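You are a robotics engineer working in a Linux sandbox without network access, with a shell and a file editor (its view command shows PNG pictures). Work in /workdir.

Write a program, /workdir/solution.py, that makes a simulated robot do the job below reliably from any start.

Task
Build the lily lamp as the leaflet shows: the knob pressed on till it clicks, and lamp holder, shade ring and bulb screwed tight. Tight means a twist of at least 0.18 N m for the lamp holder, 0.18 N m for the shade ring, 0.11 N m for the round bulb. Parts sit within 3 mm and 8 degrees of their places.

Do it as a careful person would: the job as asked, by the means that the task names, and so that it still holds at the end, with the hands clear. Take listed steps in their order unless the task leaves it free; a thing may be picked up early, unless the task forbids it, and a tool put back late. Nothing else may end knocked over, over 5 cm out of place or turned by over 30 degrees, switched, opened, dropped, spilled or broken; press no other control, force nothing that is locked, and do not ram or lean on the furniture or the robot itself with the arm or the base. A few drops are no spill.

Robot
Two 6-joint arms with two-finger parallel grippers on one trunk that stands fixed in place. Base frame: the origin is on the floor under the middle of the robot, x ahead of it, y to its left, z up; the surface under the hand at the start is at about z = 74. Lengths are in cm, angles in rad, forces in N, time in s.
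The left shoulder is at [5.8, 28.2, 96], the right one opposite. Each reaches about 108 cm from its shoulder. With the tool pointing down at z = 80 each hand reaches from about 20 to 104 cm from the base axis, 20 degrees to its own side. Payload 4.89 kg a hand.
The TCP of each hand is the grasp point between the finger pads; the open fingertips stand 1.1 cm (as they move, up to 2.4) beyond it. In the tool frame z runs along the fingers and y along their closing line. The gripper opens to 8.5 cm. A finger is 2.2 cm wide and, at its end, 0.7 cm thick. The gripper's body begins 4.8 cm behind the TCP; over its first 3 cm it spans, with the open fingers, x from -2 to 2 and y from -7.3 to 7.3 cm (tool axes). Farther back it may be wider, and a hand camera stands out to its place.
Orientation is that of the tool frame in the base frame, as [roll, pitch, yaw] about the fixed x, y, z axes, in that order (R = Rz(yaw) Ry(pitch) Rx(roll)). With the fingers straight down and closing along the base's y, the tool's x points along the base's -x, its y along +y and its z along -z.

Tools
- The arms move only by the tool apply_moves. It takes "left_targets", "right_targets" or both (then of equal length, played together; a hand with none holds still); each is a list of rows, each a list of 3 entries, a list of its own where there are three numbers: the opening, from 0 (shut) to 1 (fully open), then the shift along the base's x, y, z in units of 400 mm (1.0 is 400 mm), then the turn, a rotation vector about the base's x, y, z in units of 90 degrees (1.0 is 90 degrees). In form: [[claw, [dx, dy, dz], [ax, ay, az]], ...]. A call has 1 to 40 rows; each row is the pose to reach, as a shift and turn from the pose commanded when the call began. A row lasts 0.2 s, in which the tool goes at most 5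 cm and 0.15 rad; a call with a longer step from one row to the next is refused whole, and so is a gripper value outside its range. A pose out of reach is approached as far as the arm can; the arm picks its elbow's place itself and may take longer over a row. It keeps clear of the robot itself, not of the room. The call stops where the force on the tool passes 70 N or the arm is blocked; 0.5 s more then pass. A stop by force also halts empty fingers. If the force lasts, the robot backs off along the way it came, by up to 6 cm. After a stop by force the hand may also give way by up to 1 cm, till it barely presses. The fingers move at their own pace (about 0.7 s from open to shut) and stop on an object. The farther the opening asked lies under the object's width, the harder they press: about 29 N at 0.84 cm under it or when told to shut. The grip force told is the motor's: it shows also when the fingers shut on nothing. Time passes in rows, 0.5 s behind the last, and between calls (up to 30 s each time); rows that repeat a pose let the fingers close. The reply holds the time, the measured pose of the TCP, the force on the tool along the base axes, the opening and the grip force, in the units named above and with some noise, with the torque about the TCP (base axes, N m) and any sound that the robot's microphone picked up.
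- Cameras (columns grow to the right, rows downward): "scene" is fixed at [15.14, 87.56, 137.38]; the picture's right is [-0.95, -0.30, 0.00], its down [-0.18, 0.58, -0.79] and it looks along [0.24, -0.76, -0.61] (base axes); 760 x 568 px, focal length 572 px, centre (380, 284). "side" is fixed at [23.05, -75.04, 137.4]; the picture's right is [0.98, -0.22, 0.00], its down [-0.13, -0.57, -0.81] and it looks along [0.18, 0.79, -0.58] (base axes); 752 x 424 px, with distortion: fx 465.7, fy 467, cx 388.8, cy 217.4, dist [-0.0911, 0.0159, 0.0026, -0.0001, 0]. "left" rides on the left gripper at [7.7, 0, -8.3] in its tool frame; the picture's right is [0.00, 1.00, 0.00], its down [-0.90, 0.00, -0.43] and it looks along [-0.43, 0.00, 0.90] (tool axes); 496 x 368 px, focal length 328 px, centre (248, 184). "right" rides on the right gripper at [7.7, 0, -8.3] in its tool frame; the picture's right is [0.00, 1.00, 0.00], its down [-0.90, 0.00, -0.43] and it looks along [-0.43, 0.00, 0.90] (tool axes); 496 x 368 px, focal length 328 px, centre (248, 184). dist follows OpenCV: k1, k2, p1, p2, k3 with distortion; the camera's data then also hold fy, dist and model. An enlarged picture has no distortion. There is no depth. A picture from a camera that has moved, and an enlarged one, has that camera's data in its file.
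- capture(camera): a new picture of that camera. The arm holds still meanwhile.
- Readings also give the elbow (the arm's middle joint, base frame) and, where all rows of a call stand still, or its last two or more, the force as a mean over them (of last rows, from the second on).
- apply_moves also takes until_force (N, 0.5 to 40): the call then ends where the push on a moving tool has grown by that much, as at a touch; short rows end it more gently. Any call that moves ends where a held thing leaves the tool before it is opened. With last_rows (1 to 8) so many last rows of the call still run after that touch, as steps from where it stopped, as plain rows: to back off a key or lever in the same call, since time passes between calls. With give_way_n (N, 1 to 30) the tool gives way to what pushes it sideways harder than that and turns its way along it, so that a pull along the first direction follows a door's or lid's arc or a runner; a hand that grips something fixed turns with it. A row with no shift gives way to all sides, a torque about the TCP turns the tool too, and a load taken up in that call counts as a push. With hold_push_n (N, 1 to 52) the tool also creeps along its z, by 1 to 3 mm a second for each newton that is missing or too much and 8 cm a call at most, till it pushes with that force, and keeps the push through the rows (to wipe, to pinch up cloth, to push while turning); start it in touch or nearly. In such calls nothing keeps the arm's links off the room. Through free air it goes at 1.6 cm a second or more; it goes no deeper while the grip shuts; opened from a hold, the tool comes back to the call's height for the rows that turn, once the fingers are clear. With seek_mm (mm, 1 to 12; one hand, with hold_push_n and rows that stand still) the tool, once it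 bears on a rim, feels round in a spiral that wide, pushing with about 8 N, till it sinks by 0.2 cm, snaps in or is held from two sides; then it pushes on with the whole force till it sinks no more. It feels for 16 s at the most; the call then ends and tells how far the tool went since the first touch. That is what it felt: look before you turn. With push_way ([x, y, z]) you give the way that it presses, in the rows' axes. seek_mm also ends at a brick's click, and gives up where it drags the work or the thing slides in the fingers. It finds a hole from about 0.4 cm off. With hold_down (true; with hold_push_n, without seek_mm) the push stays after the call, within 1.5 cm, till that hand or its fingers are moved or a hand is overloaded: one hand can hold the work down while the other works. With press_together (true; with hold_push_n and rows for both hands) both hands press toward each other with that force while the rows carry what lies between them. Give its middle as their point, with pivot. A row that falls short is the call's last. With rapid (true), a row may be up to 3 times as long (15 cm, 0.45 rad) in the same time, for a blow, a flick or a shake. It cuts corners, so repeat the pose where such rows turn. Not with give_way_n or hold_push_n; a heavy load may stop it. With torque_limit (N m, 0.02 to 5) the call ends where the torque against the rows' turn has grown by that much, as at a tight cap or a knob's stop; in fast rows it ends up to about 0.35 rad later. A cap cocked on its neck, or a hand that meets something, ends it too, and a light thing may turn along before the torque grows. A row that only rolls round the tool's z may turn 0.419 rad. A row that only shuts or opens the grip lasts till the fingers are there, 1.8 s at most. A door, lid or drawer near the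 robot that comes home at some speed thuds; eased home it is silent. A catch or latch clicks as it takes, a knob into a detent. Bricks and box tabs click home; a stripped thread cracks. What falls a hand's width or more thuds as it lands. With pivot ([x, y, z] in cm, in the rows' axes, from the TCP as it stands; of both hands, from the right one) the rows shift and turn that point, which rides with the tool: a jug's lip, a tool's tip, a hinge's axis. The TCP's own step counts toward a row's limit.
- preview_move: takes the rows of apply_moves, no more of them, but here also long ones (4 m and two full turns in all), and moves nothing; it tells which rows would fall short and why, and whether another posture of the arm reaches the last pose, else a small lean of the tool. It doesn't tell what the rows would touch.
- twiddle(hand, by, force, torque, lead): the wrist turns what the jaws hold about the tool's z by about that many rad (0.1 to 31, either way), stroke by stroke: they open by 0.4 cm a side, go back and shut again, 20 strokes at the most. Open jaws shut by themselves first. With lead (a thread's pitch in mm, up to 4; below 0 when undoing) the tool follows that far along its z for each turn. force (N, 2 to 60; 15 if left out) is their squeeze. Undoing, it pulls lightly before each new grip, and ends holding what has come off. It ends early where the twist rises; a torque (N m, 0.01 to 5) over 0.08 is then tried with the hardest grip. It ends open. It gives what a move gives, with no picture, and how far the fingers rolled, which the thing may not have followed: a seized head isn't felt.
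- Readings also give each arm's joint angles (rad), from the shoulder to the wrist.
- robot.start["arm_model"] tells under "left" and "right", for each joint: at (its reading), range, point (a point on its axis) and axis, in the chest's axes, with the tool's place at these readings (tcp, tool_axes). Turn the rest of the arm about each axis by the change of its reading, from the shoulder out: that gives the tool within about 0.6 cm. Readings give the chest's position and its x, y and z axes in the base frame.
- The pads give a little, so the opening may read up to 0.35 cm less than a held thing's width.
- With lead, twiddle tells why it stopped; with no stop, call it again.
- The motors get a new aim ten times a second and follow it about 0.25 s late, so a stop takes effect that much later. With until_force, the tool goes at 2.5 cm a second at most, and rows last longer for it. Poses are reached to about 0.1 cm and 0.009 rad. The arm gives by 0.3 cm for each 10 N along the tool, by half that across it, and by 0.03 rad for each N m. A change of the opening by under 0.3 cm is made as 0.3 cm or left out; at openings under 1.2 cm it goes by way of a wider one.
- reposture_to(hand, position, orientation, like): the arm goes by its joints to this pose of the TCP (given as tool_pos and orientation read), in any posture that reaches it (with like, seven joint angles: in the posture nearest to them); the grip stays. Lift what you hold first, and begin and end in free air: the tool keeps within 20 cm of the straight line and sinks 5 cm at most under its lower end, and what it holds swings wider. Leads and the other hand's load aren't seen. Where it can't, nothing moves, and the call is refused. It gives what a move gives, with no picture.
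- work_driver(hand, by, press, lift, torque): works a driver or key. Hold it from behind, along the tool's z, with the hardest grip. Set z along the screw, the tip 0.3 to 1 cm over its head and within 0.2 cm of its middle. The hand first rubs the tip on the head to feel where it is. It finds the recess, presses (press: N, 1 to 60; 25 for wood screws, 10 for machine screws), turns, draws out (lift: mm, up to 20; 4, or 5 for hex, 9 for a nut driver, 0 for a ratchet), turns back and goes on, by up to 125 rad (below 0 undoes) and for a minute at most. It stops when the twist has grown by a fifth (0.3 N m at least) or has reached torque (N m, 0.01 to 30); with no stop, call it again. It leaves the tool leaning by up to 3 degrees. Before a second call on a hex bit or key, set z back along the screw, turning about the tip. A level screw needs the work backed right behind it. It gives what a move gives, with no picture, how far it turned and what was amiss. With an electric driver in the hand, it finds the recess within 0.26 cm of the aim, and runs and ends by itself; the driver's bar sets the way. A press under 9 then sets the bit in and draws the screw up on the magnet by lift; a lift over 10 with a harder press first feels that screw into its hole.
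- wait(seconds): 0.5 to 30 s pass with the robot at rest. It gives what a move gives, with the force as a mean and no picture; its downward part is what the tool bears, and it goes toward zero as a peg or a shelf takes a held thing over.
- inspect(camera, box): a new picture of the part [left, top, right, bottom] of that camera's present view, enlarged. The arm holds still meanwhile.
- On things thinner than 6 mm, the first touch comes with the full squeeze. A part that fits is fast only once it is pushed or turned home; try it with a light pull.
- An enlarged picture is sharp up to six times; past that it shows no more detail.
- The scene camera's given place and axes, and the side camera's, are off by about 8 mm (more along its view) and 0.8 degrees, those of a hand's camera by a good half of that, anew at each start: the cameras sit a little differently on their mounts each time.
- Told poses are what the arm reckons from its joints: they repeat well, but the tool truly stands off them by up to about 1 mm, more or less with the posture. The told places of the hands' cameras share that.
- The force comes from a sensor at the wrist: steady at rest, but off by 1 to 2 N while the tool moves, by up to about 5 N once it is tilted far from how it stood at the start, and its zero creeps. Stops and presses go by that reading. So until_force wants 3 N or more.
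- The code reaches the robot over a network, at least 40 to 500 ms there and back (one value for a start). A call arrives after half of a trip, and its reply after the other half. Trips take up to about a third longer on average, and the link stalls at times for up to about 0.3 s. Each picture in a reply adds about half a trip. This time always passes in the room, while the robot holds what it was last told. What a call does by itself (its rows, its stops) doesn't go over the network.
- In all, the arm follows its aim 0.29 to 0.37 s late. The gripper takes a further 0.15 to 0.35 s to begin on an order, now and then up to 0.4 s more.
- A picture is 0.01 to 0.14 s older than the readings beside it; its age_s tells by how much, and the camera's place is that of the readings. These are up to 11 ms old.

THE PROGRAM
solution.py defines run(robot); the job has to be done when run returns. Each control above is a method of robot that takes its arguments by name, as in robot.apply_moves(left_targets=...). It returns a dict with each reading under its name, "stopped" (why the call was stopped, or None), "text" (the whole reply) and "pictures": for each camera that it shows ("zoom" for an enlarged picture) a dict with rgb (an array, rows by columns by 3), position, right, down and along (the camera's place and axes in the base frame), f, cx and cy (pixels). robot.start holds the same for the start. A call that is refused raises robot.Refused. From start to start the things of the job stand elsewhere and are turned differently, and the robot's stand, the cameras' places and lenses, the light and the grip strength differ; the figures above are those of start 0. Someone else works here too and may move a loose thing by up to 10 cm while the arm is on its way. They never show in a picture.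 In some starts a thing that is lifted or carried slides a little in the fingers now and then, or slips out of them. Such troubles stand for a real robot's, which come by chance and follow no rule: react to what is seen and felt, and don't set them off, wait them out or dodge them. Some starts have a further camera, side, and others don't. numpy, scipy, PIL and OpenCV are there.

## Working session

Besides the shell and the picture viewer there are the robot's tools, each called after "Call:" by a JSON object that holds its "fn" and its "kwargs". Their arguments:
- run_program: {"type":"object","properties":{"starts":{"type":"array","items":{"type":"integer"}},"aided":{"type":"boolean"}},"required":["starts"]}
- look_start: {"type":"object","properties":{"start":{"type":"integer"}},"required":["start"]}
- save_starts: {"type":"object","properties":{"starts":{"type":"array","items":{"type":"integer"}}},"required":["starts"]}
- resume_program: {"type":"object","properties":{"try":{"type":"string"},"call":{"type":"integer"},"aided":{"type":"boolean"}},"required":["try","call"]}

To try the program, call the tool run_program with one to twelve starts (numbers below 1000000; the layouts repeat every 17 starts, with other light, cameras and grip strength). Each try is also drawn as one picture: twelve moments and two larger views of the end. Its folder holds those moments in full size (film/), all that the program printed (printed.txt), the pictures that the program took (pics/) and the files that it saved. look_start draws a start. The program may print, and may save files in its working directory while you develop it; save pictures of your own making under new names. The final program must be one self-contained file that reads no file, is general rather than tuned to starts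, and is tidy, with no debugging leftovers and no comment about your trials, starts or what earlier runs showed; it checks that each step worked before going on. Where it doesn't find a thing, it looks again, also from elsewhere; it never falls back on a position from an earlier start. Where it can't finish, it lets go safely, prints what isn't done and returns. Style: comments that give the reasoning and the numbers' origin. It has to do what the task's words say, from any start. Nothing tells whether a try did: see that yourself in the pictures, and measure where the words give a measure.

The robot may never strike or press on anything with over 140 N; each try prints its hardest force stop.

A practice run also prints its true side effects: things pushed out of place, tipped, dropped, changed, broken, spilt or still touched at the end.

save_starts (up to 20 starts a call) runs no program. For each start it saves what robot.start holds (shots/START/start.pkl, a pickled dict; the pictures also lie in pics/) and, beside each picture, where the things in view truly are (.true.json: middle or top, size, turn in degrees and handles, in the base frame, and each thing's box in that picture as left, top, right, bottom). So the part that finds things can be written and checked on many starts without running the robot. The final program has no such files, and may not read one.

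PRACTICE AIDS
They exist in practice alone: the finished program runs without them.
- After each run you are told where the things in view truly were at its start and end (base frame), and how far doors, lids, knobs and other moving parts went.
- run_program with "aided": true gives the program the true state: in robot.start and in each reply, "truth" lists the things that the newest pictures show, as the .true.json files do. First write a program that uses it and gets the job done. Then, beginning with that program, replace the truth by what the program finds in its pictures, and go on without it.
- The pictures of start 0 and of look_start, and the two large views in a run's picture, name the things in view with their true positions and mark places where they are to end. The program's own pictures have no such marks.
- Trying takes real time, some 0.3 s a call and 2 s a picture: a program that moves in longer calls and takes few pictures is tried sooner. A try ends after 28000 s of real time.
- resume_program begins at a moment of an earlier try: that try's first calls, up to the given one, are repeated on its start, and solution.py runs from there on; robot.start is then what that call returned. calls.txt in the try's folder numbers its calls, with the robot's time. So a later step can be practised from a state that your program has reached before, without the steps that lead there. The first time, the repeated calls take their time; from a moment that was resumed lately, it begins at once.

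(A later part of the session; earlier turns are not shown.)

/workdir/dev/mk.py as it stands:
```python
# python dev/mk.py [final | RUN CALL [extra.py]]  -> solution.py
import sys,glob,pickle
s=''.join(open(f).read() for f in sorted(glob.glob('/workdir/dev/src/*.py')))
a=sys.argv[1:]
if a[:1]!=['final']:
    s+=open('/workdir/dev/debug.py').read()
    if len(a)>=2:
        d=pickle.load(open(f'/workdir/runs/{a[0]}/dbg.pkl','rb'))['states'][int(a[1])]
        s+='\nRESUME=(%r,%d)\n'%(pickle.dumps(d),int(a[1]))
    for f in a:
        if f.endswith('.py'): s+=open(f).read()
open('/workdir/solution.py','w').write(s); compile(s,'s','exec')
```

```bash
cd /workdir; cat dev/src/70_build.py
```

```text
# ------------------------------------------------------------------------ building

ATTEMPTS = 5        # at each step
HOVER = 3.0         # how high over its way in a held part is measured
STROKE = 2.75       # the roll on either side of a screwing stroke; 40 rows of ROW_TURN allow 2.8
STROKE_PUSH = 4     # keeps a part on its thread, and the foot on the board
RISEN = 0.1         # a twist (N m) that is twice what a free thread takes
ON_TIP = 85 * DEG   # the tilt at which a leaf stands on its tip, some 20 degrees short of its balance


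def on_tip(T, tilt):
    """The pose of a leaf at T when it is tilted to this angle on its tip, which stays over its place on the board."""
    tip = LEAF.shape.points[LEAF.shape.points[:, 0].argmax()]
    axes = rot((0, 0, np.arctan2(-T[0, 1], T[1, 1]))) @ rot((0, tilt, 0))
    return resting(LEAF, axes, carry(T, tip) + axes @ (LEAF.shape.middle - tip), BOARD_LEVEL).pose


class Builder:
    """Takes the parts and puts them onto the lamp."""

    def __init__(self, robot):
        self.link = Link(robot)
        self.bench = Bench(self.link)
        self.tried = []         # plans that have been begun; after a setback another grip is chosen
        self.taken = None       # the part in hand, as it lay

    # ---- choosing

    def plan(self, thing, goals, straight=False):
        bench = self.bench
        rest = [other for other in bench.loose if other is not thing]
        fast = bench.lamp + bench.fixtures
        return best_plan(bench.hands, thing, goals, Room(bench.board, [thing], rest + fast),
                         Room(bench.board, fast, rest), Room(bench.board, [], bench.lamp), straight, self.tried)

    def free_spots(self, thing):
        """Three places on the board with room for a thing and the hand, roomy and near ones first."""
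        bench = self.bench
        tree = cKDTree(np.vstack([other.cloud(0.6)[:, :2] for other in bench.others(thing)]))
        places = carry(bench.board, [(x, y, 0) for x in np.arange(-10, 11, 2) for y in np.arange(-36, 37, 2)])
        room = np.minimum(tree.query(places[:, :2])[0] - thing.kind.shape.radius, 8)
        # With the tool upright an arm can't come within 28 cm of its base.
        out = np.min([norm((places - hand.base)[:, :2]) for hand in bench.hands], axis=0) > 34
        spots = []
        for i in np.argsort(0.05 * norm(places - thing.middle) - room):
            if room[i] > 1.5 and out[i] and all(norm(places[i] - spot) > 6 for spot in spots + [thing.middle]):
                spots.append(places[i])
        return spots[:3]

    def resting_poses(self, thing):
        """Ways to leave a thing, each with a choice of turns: upright if that can be, else as it lies now, and
        then best with its top away from the robot, where the hand has room to lean over it. One grip can't
        right a part that is upside down, so that is laid on its side instead, and a leaf stood on its tip."""
        kind, spots, tilt = thing.kind, self.free_spots(thing), tilt_of(thing.pose)
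        standing = ([Thing(kind, self.bench.stand.pose)] if kind is BULB
                    else [resting(kind, np.eye(3), spot, BOARD_LEVEL) for spot in spots])
        axes = rot((0, kind.lying, 0)) if tilt > 135 * DEG else thing.pose[:3, :3]
        lying = [resting(kind, axes, spot, BOARD_LEVEL) for spot in spots if tilt > 10 * DEG]

        def turns(left):
            return [left.swivelled(turn * UP).pose for turn in np.arange(0, 360, 15) * DEG]

        yield from map(turns, standing)
        if kind is LEAF and tilt > ON_TIP:
            yield from ([on_tip(T, ON_TIP) for T in turns(left)] for left in standing)
        else:
            yield from filter(None, ([T for T in turns(left) if T[0, 2] > 0.5] for left in lying))
            yield from map(turns, lying)

    def detour(self, thing):
        """A plan that leaves a thing in the open, where it is easier to take, or None."""
        return next(filter(None, (self.plan(thing, goals) for goals in self.resting_poses(thing))), None)

    # ---- taking and putting down

    def take(self, plan):
        """Takes a part up, after a last look on the way down: somebody may have moved it."""
        bench, hand, thing = self.bench, plan.arm, plan.thing
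        known = min(bench.loose, key=lambda other: norm(other.middle - thing.middle))
        self.tried.append(plan)
        hand.set_fingers(width_of(thing.kind) + PLAY)
        bench.travel(hand, way_in(plan.pick, thing.threaded)[0])
        screens = [other.model for other in bench.around(known, bench.loose)]
        view = hand.look(thing.middle, thing.kind.shape.radius + 1.5)
        seen, worth = fit_thing(thing, [view], screens, (0.2, 0.2, 0.003, 0.001, 0.001, 0.03), (0.3, 0.15, 0.08, 0.05))
        if worth < 0.4 or colour_share(seen, [view], bench.board, screens) < 0.3:
            raise Setback(f"the {thing.kind.name} isn't where it was")
        P = seen.pose @ inverse(thing.pose) @ plan.pick
        start, near, over = way_in(P, thing.threaded)
        try:
            stopped = hand.play(hand.line(hand.pose, near, 0.5) + hand.line(near, over, 0.5) + hand.line(over, P, 0.25),
                                until_force=4)
            if stopped and norm(hand.pose[:3, 3] - P[:3, 3]) > 0.25:
                raise Setback(f"the hand touched something on its way to the {thing.kind.name}")
            held = inverse(hand.pose) @ seen.pose
            hand.set_fingers(0)
            # The pads give by up to 0.3, and a hub that is caught 10 degrees askew is 0.15 wider.
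            if not -0.3 < hand.gap - width_of(thing.kind) < 0.13:
                hand.set_fingers(width_of(thing.kind) + PLAY)
                raise Setback(f"the fingers didn't get the {thing.kind.name}")
            hand.load, self.taken = Thing(thing.kind, shift(y=-carry(held, grip_centre(thing.kind))[1]) @ held), thing
            bench.loose.remove(known)
        finally:
            back = over if norm(hand.pose[:3, 3] - P[:3, 3]) < 2 else hand.pose
            hand.follow(hand.line(hand.pose, back, 0.7) + hand.line(back, start, 2))

    @staticmethod
    def check_grip(hand, kind):
        if hand.gap < width_of(kind) - 0.4:
            hand.load = None
            raise Setback(f"the {kind.name} isn't between the fingers")

    def measure_load(self, hand):
        """Measures how the part sits in the fingers: it may have slid or swung since it was taken."""
        bench, part = self.bench, hand.held(hand.pose)
        self.check_grip(hand, part.kind)
        own = hand.look(part.middle, part.kind.shape.radius + 1)
        side = bench.side_view(hand, part.middle, part.kind.shape.radius + 1)
        seen, worth = fit_load(part, own, side, [thing.model for thing in bench.lamp + [bench.stand]])
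        if worth < (0.38 if part.kind in WHORLS else 0.46):     # three quarters of what a true fit is worth
            raise Setback(f"the {part.kind.name} doesn't sit in the fingers as it was taken")
        hand.load = Thing(part.kind, inverse(own.tool) @ seen.pose)

    def lower(self, hand, goal, depth=0.0):
        """Brings the held part down till it touches at a goal that lies so deep under a rim that
        it has to pass. Tells whether it got there.

        A stop takes effect a quarter of a second late, so the steps are short where a touch is
        expected: the foot tips over at 4 N sideways on the rod's top. The bores leave less play
        than the arm's own error, so a part that catches on the rim is felt in."""
        kind = hand.load.kind

        def height():
            return hand.held(hand.pose).pose[2, 3] - goal[2, 3]

        def sink(to, force, step):
            touched = height() > to and hand.feel(to - height(), force, step)
            self.check_grip(hand, kind)
            return touched

        hand.go(raised(goal @ inverse(hand.load.pose), hand.pose[2, 3]))
        if depth and (sink(depth + 0.5, 3.5, 0.4) or sink(depth - 0.7, 3.5, 0.1)):
            if height() > depth + 0.5:      # that isn't the rim, so nothing may be forced
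                return False
            if kind is KNOB:    # it is tight from the shaft's top on, and clicks at 10 to 20 N
                sink(-2.2, 25, 0.1)
                if self.link.clicked:
                    return True
            else:
                hand.seek(4)
            self.measure_load(hand)     # a part that swings in the fingers feels as if it sank
            if height() > depth - 0.45 or tilt_of(hand.held(hand.pose).pose) > 12 * DEG:
                return False
        sink(0.5, 10 if depth else 3.5, 0.4)
        return sink(-0.7, 4, 0.1) and (not depth or height() < 0.6)

    @staticmethod
    def release(hand, kind):
        """Opens the fingers and draws them straight up."""
        hand.set_fingers(width_of(kind) + PLAY)
        hand.load = None
        hand.go(shift(z=3) @ hand.pose, 1.0)

    def depth_of(self, goal):
        """How deep a place to leave a part lies under a rim: only the bulb's stand has one."""
        return STAND.height if norm(goal[:3, 3] - self.bench.stand.pose[:3, 3]) < 1 else 0.0

    @staticmethod
    def lay_leaf(hand, goal):
        """Draws the hub of a leaf that stands on its tip back and down, while the tool comes upright.
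        The leaf swings between the pads till it lies on its blade, at about 20 degrees."""
        start, hub = hand.pose, carry(hand.load.pose, grip_centre(LEAF))
        lean, path = between(start[:3, 2], -UP), []
        for share in np.linspace(0, 1, 25)[1:]:
            place = carry(on_tip(goal, ON_TIP + share * (20 * DEG - ON_TIP)), grip_centre(LEAF))
            path.append(pose(place, rot(share * lean) @ start[:3, :3]) @ pose(-hub))
        hand.play(path)
        hand.feel(-1.0, 4, 0.1)
        return on_tip(goal, 0)

    def set_down(self, hand, goal):
        """Leaves the held part at a place on the board, among the loose parts. Tells whether it came to rest there."""
        kind = hand.load.kind
        if not self.lower(hand, goal, self.depth_of(goal)):
            return False
        if kind is LEAF and np.isclose(tilt_of(goal), ON_TIP):
            goal = self.lay_leaf(hand, goal)
        self.release(hand, kind)
        self.bench.loose.append(Thing(kind, goal))
        return True

    def move_aside(self, plan):
        """Moves a part to another place on the board, or the bulb into its stand."""
        bench, hand, name = self.bench, plan.arm, plan.thing.kind.name
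        self.take(plan)
        bench.travel(hand, shift(z=self.depth_of(plan.goal) + HOVER) @ plan.goal @ inverse(hand.load.pose))
        self.measure_load(hand)
        if not self.set_down(hand, plan.goal):
            raise Setback(f"the {name} doesn't come to rest in its place")
        *rest, left = bench.loose
        seen = bench.examine(left, rest, [left])
        if seen is None:
            raise Setback(f"the {name} isn't where it was put down")
        bench.loose[-1] = seen

    def put_down(self, hand):
        """Leaves the held part at the first free place that its grip allows, or else where it came from."""
        bench, kind = self.bench, hand.load.kind
        room = Room(bench.board, bench.fixtures, bench.lamp + bench.loose)
        places = (next((goal for goal in goals if room.allows(hand, goal)), None)
                  for goals in self.resting_poses(self.taken))
        for goal in itertools.chain((goal for goal in places if goal is not None), [self.taken.pose]):
            with contextlib.suppress(OutOfReach):
                bench.travel(hand, shift(z=self.depth_of(goal) + HOVER) @ goal @ inverse(hand.load.pose))
                if self.set_down(hand, goal):
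                    return
        raise Setback(f"there is no place to put the {kind.name} down")

    def empty_hands(self):
        for hand in self.bench.hands:
            if hand.load:
                hand.set_fingers(0)
                if hand.gap > width_of(hand.load.kind) - 0.4:
                    self.put_down(hand)
            hand.load = None
            if hand.opening == 0:
                hand.set_fingers(hand.gap + PLAY)

    # ---- pressing and screwing

    def press(self, hand, step):
        """Presses the knob home with shut fingertips, as it would only slide between the pads."""
        bench = self.bench
        top, room = carry(bench.foot @ step.seat, KNOB.height * UP), Room(bench.board, bench.lamp[:1], bench.loose)
        # The tool leans a little, so that only one edge of the fingertips meets the knob's middle.
        poses = [pose(top) @ spin(z=way) @ spin(y=lean) @ FINGERS_DOWN @ shift(x=1.1 * np.sign(lean), z=-tip_reach(0))
                 for lean in (10 * DEG, -10 * DEG, 20 * DEG, -20 * DEG) for way in np.arange(0, 360, 30) * DEG]
        poses = [T for T in poses if room.suits(hand, T) and room.way_room(above(T), 0) > 1]
        if not poses:
            raise Setback("the knob can't be reached from above")
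        hand.set_fingers(0)
        bench.travel(hand, shift(z=1.5) @ poses[0])
        # Push fits take up to 30 N, under which the arm gives 1 to 2 cm.
        hand.feel(-4.5, 35, 0.1)
        hand.go(shift(z=3) @ hand.pose, 1.0)

    @staticmethod
    def turn_about(hand, centre, angle, **options):
        """Turns the tool about the upright through a centre, clockwise from above for a positive angle."""
        start, count = hand.pose, int(np.ceil(abs(angle) / ROW_TURN))
        return hand.play([pose(centre) @ spin(z=-angle * (i + 1) / count) @ pose(-centre) @ start
                          for i in range(count)], **options)

    def stroke(self, hand, centre):
        """Turns as far as the wrist goes, under a light push. Tells whether the twist has risen."""
        return bool(self.turn_about(hand, centre, STROKE - hand.roll, hold_push_n=STROKE_PUSH, torque_limit=RISEN))

    def start_thread(self, hand, step, goal):
        """Sets the held part onto its thread and turns it. Tells whether it then withstands a pull
        of 5 N, half of what would lift the lamp."""
        entry = shift(z=step.depth) @ goal
        # A part that stands on the rim instead would be thrown off by the turning.
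        if not self.lower(hand, entry) or abs(hand.held(hand.pose).pose[2, 3] - entry[2, 3]) > 0.4:
            return False
        self.stroke(hand, goal[:3, 3])
        self.check_grip(hand, step.kind)
        return hand.feel(0.8, STROKE_PUSH + 5, 0.1)

    def tighten(self, hand, step, centre):
        """Grips, and turns in small steps with a reading at rest after each, since a stop by torque
        comes up to 0.35 rad late. Gives the greatest twist, as a mean of three readings."""
        zero = np.mean([self.link.call("wait", seconds=0.5)[f"{hand.side}_moment"][2] for _ in range(4)])
        hand.set_fingers(0)
        # The foot slips on the board at 0.3 N m; this push of about 8 N nearly doubles that.
        hand.play([shift(z=-0.25) @ hand.pose])
        readings, twists = [0.0, 0.0], []
        for _ in range(45):
            self.turn_about(hand, centre, 0.028)
            readings.append(hand.read("moment")[2] - zero)
            twists.append(np.mean(readings[-3:]))
            # If it hasn't risen for ten steps, the fingers are slipping, or the part isn't down yet.
            if twists[-1] > step.twist[1] or (len(twists) > 15 and twists[-1] < twists[-11] + 0.02):
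                break
        return max(twists)

    def screw(self, hand, step):
        """Turns a part down in strokes till the twist rises, and tightens it. The threads take up to five turns."""
        kind, seat, risen = step.kind, self.bench.foot @ step.seat, False
        T = seat @ grip(kind, 0, 0, GRIPS[kind][1][0] + 0.2, False)
        if norm(hand.pose[:3, 3] - T[:3, 3]) > 5:
            hand.set_fingers(width_of(kind) + PLAY)
            self.bench.travel(hand, hand.rolled(shift(z=3) @ T, -STROKE))
        for _ in range(10):
            hand.set_fingers(width_of(kind) + PLAY)
            hand.go(hand.rolled(T, hand.roll), 0.5)
            hand.twist(-STROKE - hand.roll)
            hand.go(hand.rolled(T, -STROKE))
            twist = self.tighten(hand, step, seat[:3, 3]) if risen else 0.0
            if twist > step.twist[0] + 0.04:
                return self.release(hand, kind)
            if twist < RISEN:       # a part that is nearly tight gets only a new grip; a stroke would overdo it
                hand.set_fingers(0)
                self.check_grip(hand, kind)
                risen = self.stroke(hand, seat[:3, 3])
        raise Setback(f"the {kind.name} doesn't get tight")

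    # ---- the steps

    def plan_step(self, step):
        """The best way to do a step. If there is none, the part or a neighbour is first moved aside."""
        bench = self.bench
        for _ in range(4):
            things = [thing for thing in bench.loose if thing.kind is step.kind]
            things = [thing for thing in things if thing.threaded] or things
            if not things:
                raise Setback(f"the {step.kind.name} isn't to be seen")
            plans = [self.plan(thing, alike(step.kind, bench.foot @ step.seat), bool(step.twist)) for thing in things]
            if any(plans):
                return min(filter(None, plans), key=lambda plan: plan.cost)
            gaps = {other: cKDTree(things[0].cloud(0.6)).query(other.cloud(0.6))[0].min() for other in bench.loose}
            neighbours = [other for other in sorted(gaps, key=gaps.get) if gaps[other] < 6 and other not in things]
            plan = next(filter(None, map(self.detour, things + neighbours)), None)
            if plan is None:
                break
            self.move_aside(plan)
        self.tried.clear()
        raise Setback(f"the {step.kind.name} can't be taken as it lies")

    def aim_at_lamp(self, hand, step):
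        """A last look past the held part, from almost the posture in which it goes on."""
        bench = self.bench
        view = hand.look(carry(bench.foot, 0.5 * (step.seat[2, 3] + step.depth) * UP), 8)
        foot, worth = fit_lamp([view], bench.foot, bench.mounted, [hand.held(hand.pose).model],
                               (0.1, 0.1, 0.003, 0.001), (0.2, 0.1, 0.05))
        if len(worth) > 50:
            bench.correct_foot(foot, worth.mean() > 0.3)

    def put_on(self, step):
        """Takes a step's part and leaves it on the lamp. Gives the hand that did it."""
        bench = self.bench
        plan = self.plan_step(step)
        hand, seat = plan.arm, inverse(bench.foot) @ plan.goal
        if step.kind is KNOB:       # only the calibration tells the foot's turn finely enough to hit the shaft
            bench.calibrate_camera(hand)
        elif bench.sighted_by is not hand:
            bench.sight_lamp(hand)
        self.take(plan)
        planned = hand.load.pose
        if step.twist:
            seat = seat @ spin(z=hand.roll_at(bench.foot @ seat @ inverse(hand.load.pose)) + STROKE)
        for _ in range(3):
            bench.travel(hand, shift(z=step.depth + HOVER) @ bench.foot @ seat @ inverse(hand.load.pose))
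            self.measure_load(hand)
            self.aim_at_lamp(hand, step)
            goal = bench.foot @ seat
            # If the part has slid or swung in the fingers, these go where they weren't planned to:
            # they may stand out under the ring, say, and would take the whorl there round with them.
            slip, room = inverse(planned) @ hand.load.pose, Room(bench.board, bench.lamp + bench.fixtures, bench.loose)
            if (norm(slip[:3, 3]) > 0.3 or tilt_of(slip) > 8 * DEG) and not room.allows(hand, shift(z=0.4) @ goal):
                raise Setback(f"the {step.kind.name} has moved too far in the fingers")
            if self.start_thread(hand, step, goal) if step.twist else self.lower(hand, goal, step.depth):
                self.release(hand, step.kind)
                return hand
        # Upside down the ring sinks onto the whorls without meeting its thread; nothing else tells that.
        if step.kind is RING and hand.held(hand.pose).pose[2, 3] - goal[2, 3] < 0.2:
            hand.load, self.taken = hand.load.upended(), self.taken.upended()
        raise Setback(f"the {step.kind.name} doesn't go on")

    def mount(self, step):
        """Does one step of the leaflet and checks it in close pictures."""
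        bench, kind = self.bench, step.kind
        # A part that may already be fast on the lamp is never lifted again: the lamp would come along.
        begun = [thing for thing in bench.loose if thing.threaded and (step.twist or kind is KNOB)]
        if begun:
            hand = bench.sighted_by
            bench.loose.remove(begun[0])
        else:
            self.link.clicked = False
            hand = self.put_on(step)
        if step.twist:
            self.screw(hand, step)
            bench.sighted_by = None     # the foot may have gone along a little
        elif kind is KNOB and not self.link.clicked:
            self.press(hand, step)
        self.confirm(hand, step)
        bench.mounted.append(Thing(kind, step.seat))

    def confirm(self, hand, step):
        """Looks whether a step's part sits within a part of what the task allows: 3 mm and 8 degrees."""
        bench, kind = self.bench, step.kind
        part = bench.find_threaded(bench.lamp_views(hand))
        if part is None:
            raise Setback(f"the {kind.name} isn't on the lamp")
        off = inverse(bench.foot @ step.seat) @ part.pose
        if abs(off[2, 3]) > 0.25 or (kind.period and abs(wrap(yaw_of(off), kind.period)) > 3.5 * DEG):
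            raise Setback(f"the {kind.name} doesn't sit right")
        return part

    def get_ready(self):
        bench = self.bench
        self.empty_hands()
        if bench.foot is None:
            bench.find_workplace()
        for hand in bench.hands:
            if hand.camera.mount is NOMINAL_MOUNT:
                bench.calibrate_camera(hand)
        bench.take_stock()

    def step_back(self):
        """Takes the hands well away from the lamp, and tells which petals a last look finds turned."""
        bench, hand = self.bench, self.bench.hands[0]
        self.empty_hands()
        if bench.foot is None:
            return []
        bench.park(hand)
        things = bench.lamp
        views = bench.close_views([hand], carry(bench.foot, 12 * UP), 15, carry(bench.foot, [SHAFT]), things, 45 * DEG)
        turned_off = []
        for part, step in zip(things[1:], STEPS):
            if part.kind in WHORLS:
                screens = [other.model for other in things if other is not part]
                seen, _ = fit_thing(part, views, screens, (0.1, 0.1, 0.1, 0.01, 0.01, 0.2), (0.8, 0.4, 0.2, 0.1))
                if abs(yaw_of(inverse(part.pose) @ seen.pose) + step.drag) > 8 * DEG:
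                    turned_off.append(part.kind.name)
        return turned_off

    def build(self):
        """Goes through the steps. After a setback it frees its hands and looks at everything anew."""
        bench, setbacks = self.bench, [0] * len(STEPS)
        while len(bench.mounted) < len(STEPS) and max(setbacks) < ATTEMPTS:
            try:
                self.get_ready()
                while len(bench.mounted) < len(STEPS):
                    self.mount(STEPS[len(bench.mounted)])
            except MISHAPS as setback:
                setbacks[len(bench.mounted)] += 1
                print(f"Step {len(bench.mounted) + 1}: {setback}.")
        left = [step.kind.name for step in STEPS[len(bench.mounted):]]
        try:
            left += [f"{name} (turned too far)" for name in self.step_back()]
        except MISHAPS as setback:
            print(f"While clearing the hands: {setback}.")
        print("Not done: " + ", ".join(left) + "." if left else "The lamp is built.")


def run(robot):
    Builder(robot).build()
```

```bash
cd /workdir; cp -r dev/src dev/src_ctx9; python dev/mk.py; cat dev/debug.py | head -120; cat dev/summ.py; ls runs | tail -20
```

```text
# ======================= DEV ONLY =======================
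import pickle, time, traceback, os, sys
np.set_printoptions(precision=2, suppress=True, linewidth=200)
KN={'stem sleeve':SLEEVE,'stem leaf':LEAF,'green star calyx':CALYX,'large petal whorl':LARGE,'medium petal whorl':MEDIUM,'small petal whorl':SMALL,'lamp holder':HOLDER,'shade ring':RING,'round bulb':BULB,'dimmer knob':KNOB,'lamp foot':FOOT}
KINDS={k.name:k for k in list(KN.values())+[STAND,PEG]}
class DBG: n=0; t=0; truth={}; last=[]; shots=[]; states={}; f=None; job=None; tag=''; events=[]
def log(*a):
    if DBG.f is None: DBG.f=open('log.txt','w')
    print('%4d %6.1f'%(DBG.n,DBG.t),*[('%.2f'%x if isinstance(x,(float,np.floating)) else x) for x in a],file=DBG.f,flush=True)
_print=print
def print(*a,**k):
    if 'file' not in k: log('PRINT',*a)
    _print(*a,**k)
def box_mid(th):
    k=th.kind
    return carry(th.pose,[{LEAF:4.05,CALYX:0.52}.get(k,0),0,{LEAF:1.3,LARGE:1.9,MEDIUM:2.2,SMALL:2.4,FOOT:7.5}.get(k,k.shape.middle[2] if k is not CALYX else 0.6)])
def vs(th,truth=None):
    c=[t for t in (DBG.last if truth is None else truth) if KN.get(t['name']) is th.kind]
    if not c: return 'no truth'
    t=min(c,key=lambda t:norm(box_mid(th)-t['centre'])); k=th.kind
    if k is CALYX: th=min([Thing(k,T) for T in alike(k,th.pose)],key=lambda o:norm(box_mid(o)-t['centre']))
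    return 'err %s tilt %.0f/%d'%(box_mid(th)-t['centre'],tilt_of(th.pose)/DEG,t['tilt'])+(' yawerr %.1f'%(wrap(yaw_of(th.pose)-t['yaw']*DEG,k.period)/DEG) if k.period else '')
_call=Link.call
def call(self,name,**a):
    try: r=_call(self,name,**a)
    finally: DBG.n+=1
    DBG.t=r.get('t',DBG.t)
    if r.get('truth'): DBG.last=r['truth']
    if r.get('heard'): log('  heard',r['heard'])
    if r.get('stopped') and 'grew' not in r['stopped'] and 'as much as was asked' not in r['stopped']: log('  stopped',r['stopped'])
    return r
Link.call=call
def wrapm(cls,name,after=None,before=None):
    f=getattr(cls,name)
    def g(*a,**k):
        old=DBG.tag
        if name not in('look','feel','play','turn_about'): DBG.tag=name
        pre=before(*a,**k) if before else None
        try: r=f(*a,**k)
        finally: DBG.tag=old
        if after: after(r,pre,*a,**k)
        return r
    setattr(cls,name,g)
def flat(things): return [(t.kind.name,t.pose) for t in things]
def state():
    b=DBG.job.bench
    return dict(board=b.board,foot=b.foot,mounted=flat(b.mounted),loose=flat(b.loose),sighted=b.sighted_by and b.sighted_by.side,
                cams={h.side:dict(vars(h.camera)) for h in b.hands},loads={h.side:h.load and flat([h.load])[0] for h in b.hands},opening={h.side:h.opening for h in b.hands},taken=DBG.job.taken and flat([DBG.job.taken]))
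def restore(job,s):
    b=job.bench; b.board,b.foot=s['board'],s['foot']; un=lambda l:[Thing(KINDS[n],T) for n,T in l]
    b.mounted,b.loose=un(s['mounted']),un(s['loose']); job.taken=un(s['taken'])[0] if isinstance(s['taken'],list) else None
    for h in b.hands:
        vars(h.camera).update(s['cams'][h.side]); h.load=s['loads'][h.side] and un([s['loads'][h.side]])[0]; h.opening=s['opening'][h.side]
        if h.side==s['sighted']: b.sighted_by=h
def after_look(v,pre,hand,*a,**k):
    DBG.shots.append(dict(n=DBG.n,tag=DBG.tag,side=hand.side,tool=v.tool,gap=v.gap,f=v.focal,c=v.centre+0.5,truth=DBG.last,state=state(),poses={h.side:(h.pose,h.gap) for h in DBG.job.bench.hands}))
wrapm(Hand,'look',after_look)
def mark(label):
    DBG.states[DBG.n]=state(); log('==',label)
wrapm(Bench,'find_workplace',lambda r,p,b:log('board',b.board[:2,3],yaw_of(b.board)/DEG,'foot',b.foot[:2,3]))
wrapm(Bench,'calibrate_camera',lambda r,p,b,h:log('calib',h.side,(inverse(NOMINAL_MOUNT)@h.camera.mount)[:3,3],rotvec(inverse(NOMINAL_MOUNT)@h.camera.mount)/DEG,vs(b.lamp[0])))
wrapm(Bench,'examine',lambda r,p,b,g,*a:log('examine',g.kind.name,g.middle,'->',r and r.middle,r and 'tilt %.0f'%(tilt_of(r.pose)/DEG),r and vs(r)))
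wrapm(Bench,'take_stock',lambda r,p,b,*a:log('stock',len(b.loose),'+',len(b.mounted)),lambda b,*a:mark('take_stock'))
wrapm(Bench,'survey'); wrapm(Builder,'step_back',None,lambda j:mark('step_back'))
wrapm(Bench,'sight_lamp',lambda r,p,b,h,*a:log('  sight',h.side,'moved',b.foot[:2,3]-p[:2,3],wrap(yaw_of(b.foot)-yaw_of(p))/DEG,vs(b.lamp[0])),lambda b,h,*a:b.foot)
wrapm(Bench,'lamp_views'); wrapm(Bench,'side_view')
wrapm(Bench,'find_threaded',lambda r,*a:log('  threaded',r and vs(r)))
wrapm(Builder,'put_down',None,lambda j,h:mark('put_down'))
wrapm(Builder,'press',lambda r,p,j,h,s:log('  pressed',j.link.clicked),lambda j,h,s:mark('press'))
wrapm(Builder,'screw',None,lambda j,h,s:mark('screw'))
wrapm(Builder,'mount',None,lambda j,s:mark('mount %d %s'%(len(j.bench.mounted),s.kind.name)))
def lean(T): return '%.0f'%(lean_of(T)/DEG)
wrapm(Builder,'take',lambda r,p,j,pl:log('  took gap',pl.arm.gap),lambda j,p:log('  take',p.thing.kind.name,p.arm.side,p.thing.middle,'lean',lean(p.pick),lean(p.goal@inverse(p.thing.pose)@p.pick),'cost',p.cost))
wrapm(Builder,'move_aside',None,lambda j,p:log('  move_aside',p.goal[:3,3],'tilt',tilt_of(p.goal)/DEG))
def after_load(r,old,j,h):
    c=grip_centre(old.kind); log('  load moved',carry(h.load.pose,c)-carry(old.pose,c),rotvec(h.load.pose@inverse(old.pose))/DEG,'old',vs(Thing(old.kind,h.pose@old.pose)),'new',vs(h.held(h.pose)))
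wrapm(Builder,'measure_load',after_load,lambda j,h:h.load)
wrapm(Builder,'aim_at_lamp',lambda r,p,j,h,s:log('  aim moved',j.bench.foot[:2,3]-p[:2,3],wrap(yaw_of(j.bench.foot)-yaw_of(p))/DEG,vs(j.bench.lamp[0])),lambda j,h,s:j.bench.foot)
def felt(r,p,h,*a,**k):
    log('    feel' if len(a)>1 else '    seek',r,np.array(a),'bottom',(h.held(h.pose).pose if h.load else h.pose)[:3,3]-DBG.job.bench.foot[:3,3],'F',h.read('contact_force'),'' if len(a)>1 else h.link.readings['text'].split('chest axes')[-1].split('\n',1)[-1][:300].replace('\n',' | '))
wrapm(Arm,'feel',felt); wrapm(Arm,'seek',felt)
def turned_log(r,p,h,c,angle,*a,**k):
    if abs(angle)>0.1: log('    turn',bool(r),'roll',h.roll,'z',p-BOARD_LEVEL,h.pose[2,3]-BOARD_LEVEL,'F',h.read('contact_force'),'M',h.read('moment'),'gap',h.gap)
    else: DBG.events.append(float(h.read('moment')[2]))
wrapm(Builder,'turn_about',turned_log,lambda h,*a,**k:h.pose[2,3]); Builder.turn_about=staticmethod(Builder.turn_about)
def after_screw(*a): log('    ramp',np.array(DBG.events)); DBG.events=[]
wrapm(Builder,'tighten',after_screw)
wrapm(Builder,'confirm',lambda r,p,j,h,s:log('  confirm seen',vs(r),'SEAT',vs(Thing(s.kind,j.bench.foot@s.seat))))
_fit_thing=fit_thing
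def fit_thing(thing,views,*a,**k):
    r=_fit_thing(thing,views,*a,**k)
    if DBG.tag in('take','measure_load','find_threaded','step_back'): log('    fit',DBG.tag,'worth',r[1],'shift',r[0].middle-thing.middle,'turn',rotvec(r[0].pose@inverse(thing.pose))/DEG)
    return r
_fit_load=fit_load
def fit_load(*a,**k):
    r=_fit_load(*a,**k); log('    fit_load worth',r[1]); return r
_fit_lamp=fit_lamp
def fit_lamp(*a,**k):
    r=_fit_lamp(*a,**k); log('    fit_lamp n',len(r[1]),'worth',r[1].mean() if len(r[1]) else 0.); return r
_colour_share=colour_share
def colour_share(*a,**k):
    r=_colour_share(*a,**k); log('    colour',float(r)); return r
_follow=Arm.follow
def follow(self,path):
    try: _follow(self,path)
    except Setback as e: log('  FOLLOW',e,path[-1][:3,3],self.pose[:3,3],self.link.readings['text'].split('chest axes')[-1][-300:].replace('\n',' | ')); raise
Arm.follow=follow
_init=Builder.__init__
def init(self,robot): _init(self,robot); DBG.job=self
Builder.__init__=init
_run=run
def run(robot):
    try:
        if 'RESUME' in globals():
            d=pickle.loads(RESUME[0]); DBG.n=RESUME[1]
            job=Builder(robot); restore(job,d); resumed(job)
        else: _run(robot)
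    except Exception: log(traceback.format_exc()); _print(traceback.format_exc()[-300:])
# python dev/summ.py 021 : one block per run
import sys,glob,re,pickle,numpy as np
for run in sorted(glob.glob(f'/workdir/runs/{sys.argv[1]}_*'),key=lambda r:int(r.split('start')[-1])):
    try: L=open(run+'/log.txt').read().split('\n')
    except OSError: print(run,open(run+'/printed.txt').read()); continue
    n=int(run.split('start')[-1]); print('#',run.split('/')[-1],'layout',n%17,L[-2][:14],'seeks',sum(' seek ' in l for l in L),'aside',sum('move_aside' in l for l in L),'press',sum('== press' in l for l in L),
      'ramps',[ '%.2f/%d'%(np.mean([float(x) for x in m.split()[-3:]]),len(m.split())) for m in re.findall(r'ramp \[([^\]]*)\]','\n'.join(L)) if m.strip()])
    for l in L:
        if 'PRINT' in l and 'is built' not in l or 'Error' in l or 'Traceback' in l or ('heard' in l and 'snap' not in l) or ('stopped' in l and 'sank' not in l): print('   ',l[:170])
    d=pickle.load(open(run+'/dbg.pkl','rb')); seen={}
    for s in d['shots']:
        for t in s['truth']: seen[t['name']]=t
    if 'lamp foot' in seen:
        f=seen['lamp foot']['yaw']; w=lambda n,p,o:round((seen[n]['yaw']-f-o+p/2)%p-p/2) if n in seen else None
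        print('    foot',f,'calyx',w('green star calyx',72,0),'whorls',w('large petal whorl',60,0),w('medium petal whorl',60,30),w('small petal whorl',60,0),'z',[seen[n]['centre'][2] for n in('dimmer knob','lamp holder','shade ring','round bulb') if n in seen])
028_start61
028_start62
028_start63
028_start64
028_start65
028_start66
028_start67
029_start63
030_start63
031_start63
032_start68
032_start69
032_start70
032_start71
032_start72
032_start73
032_start74
032_start75
033_start68
034_start69
```

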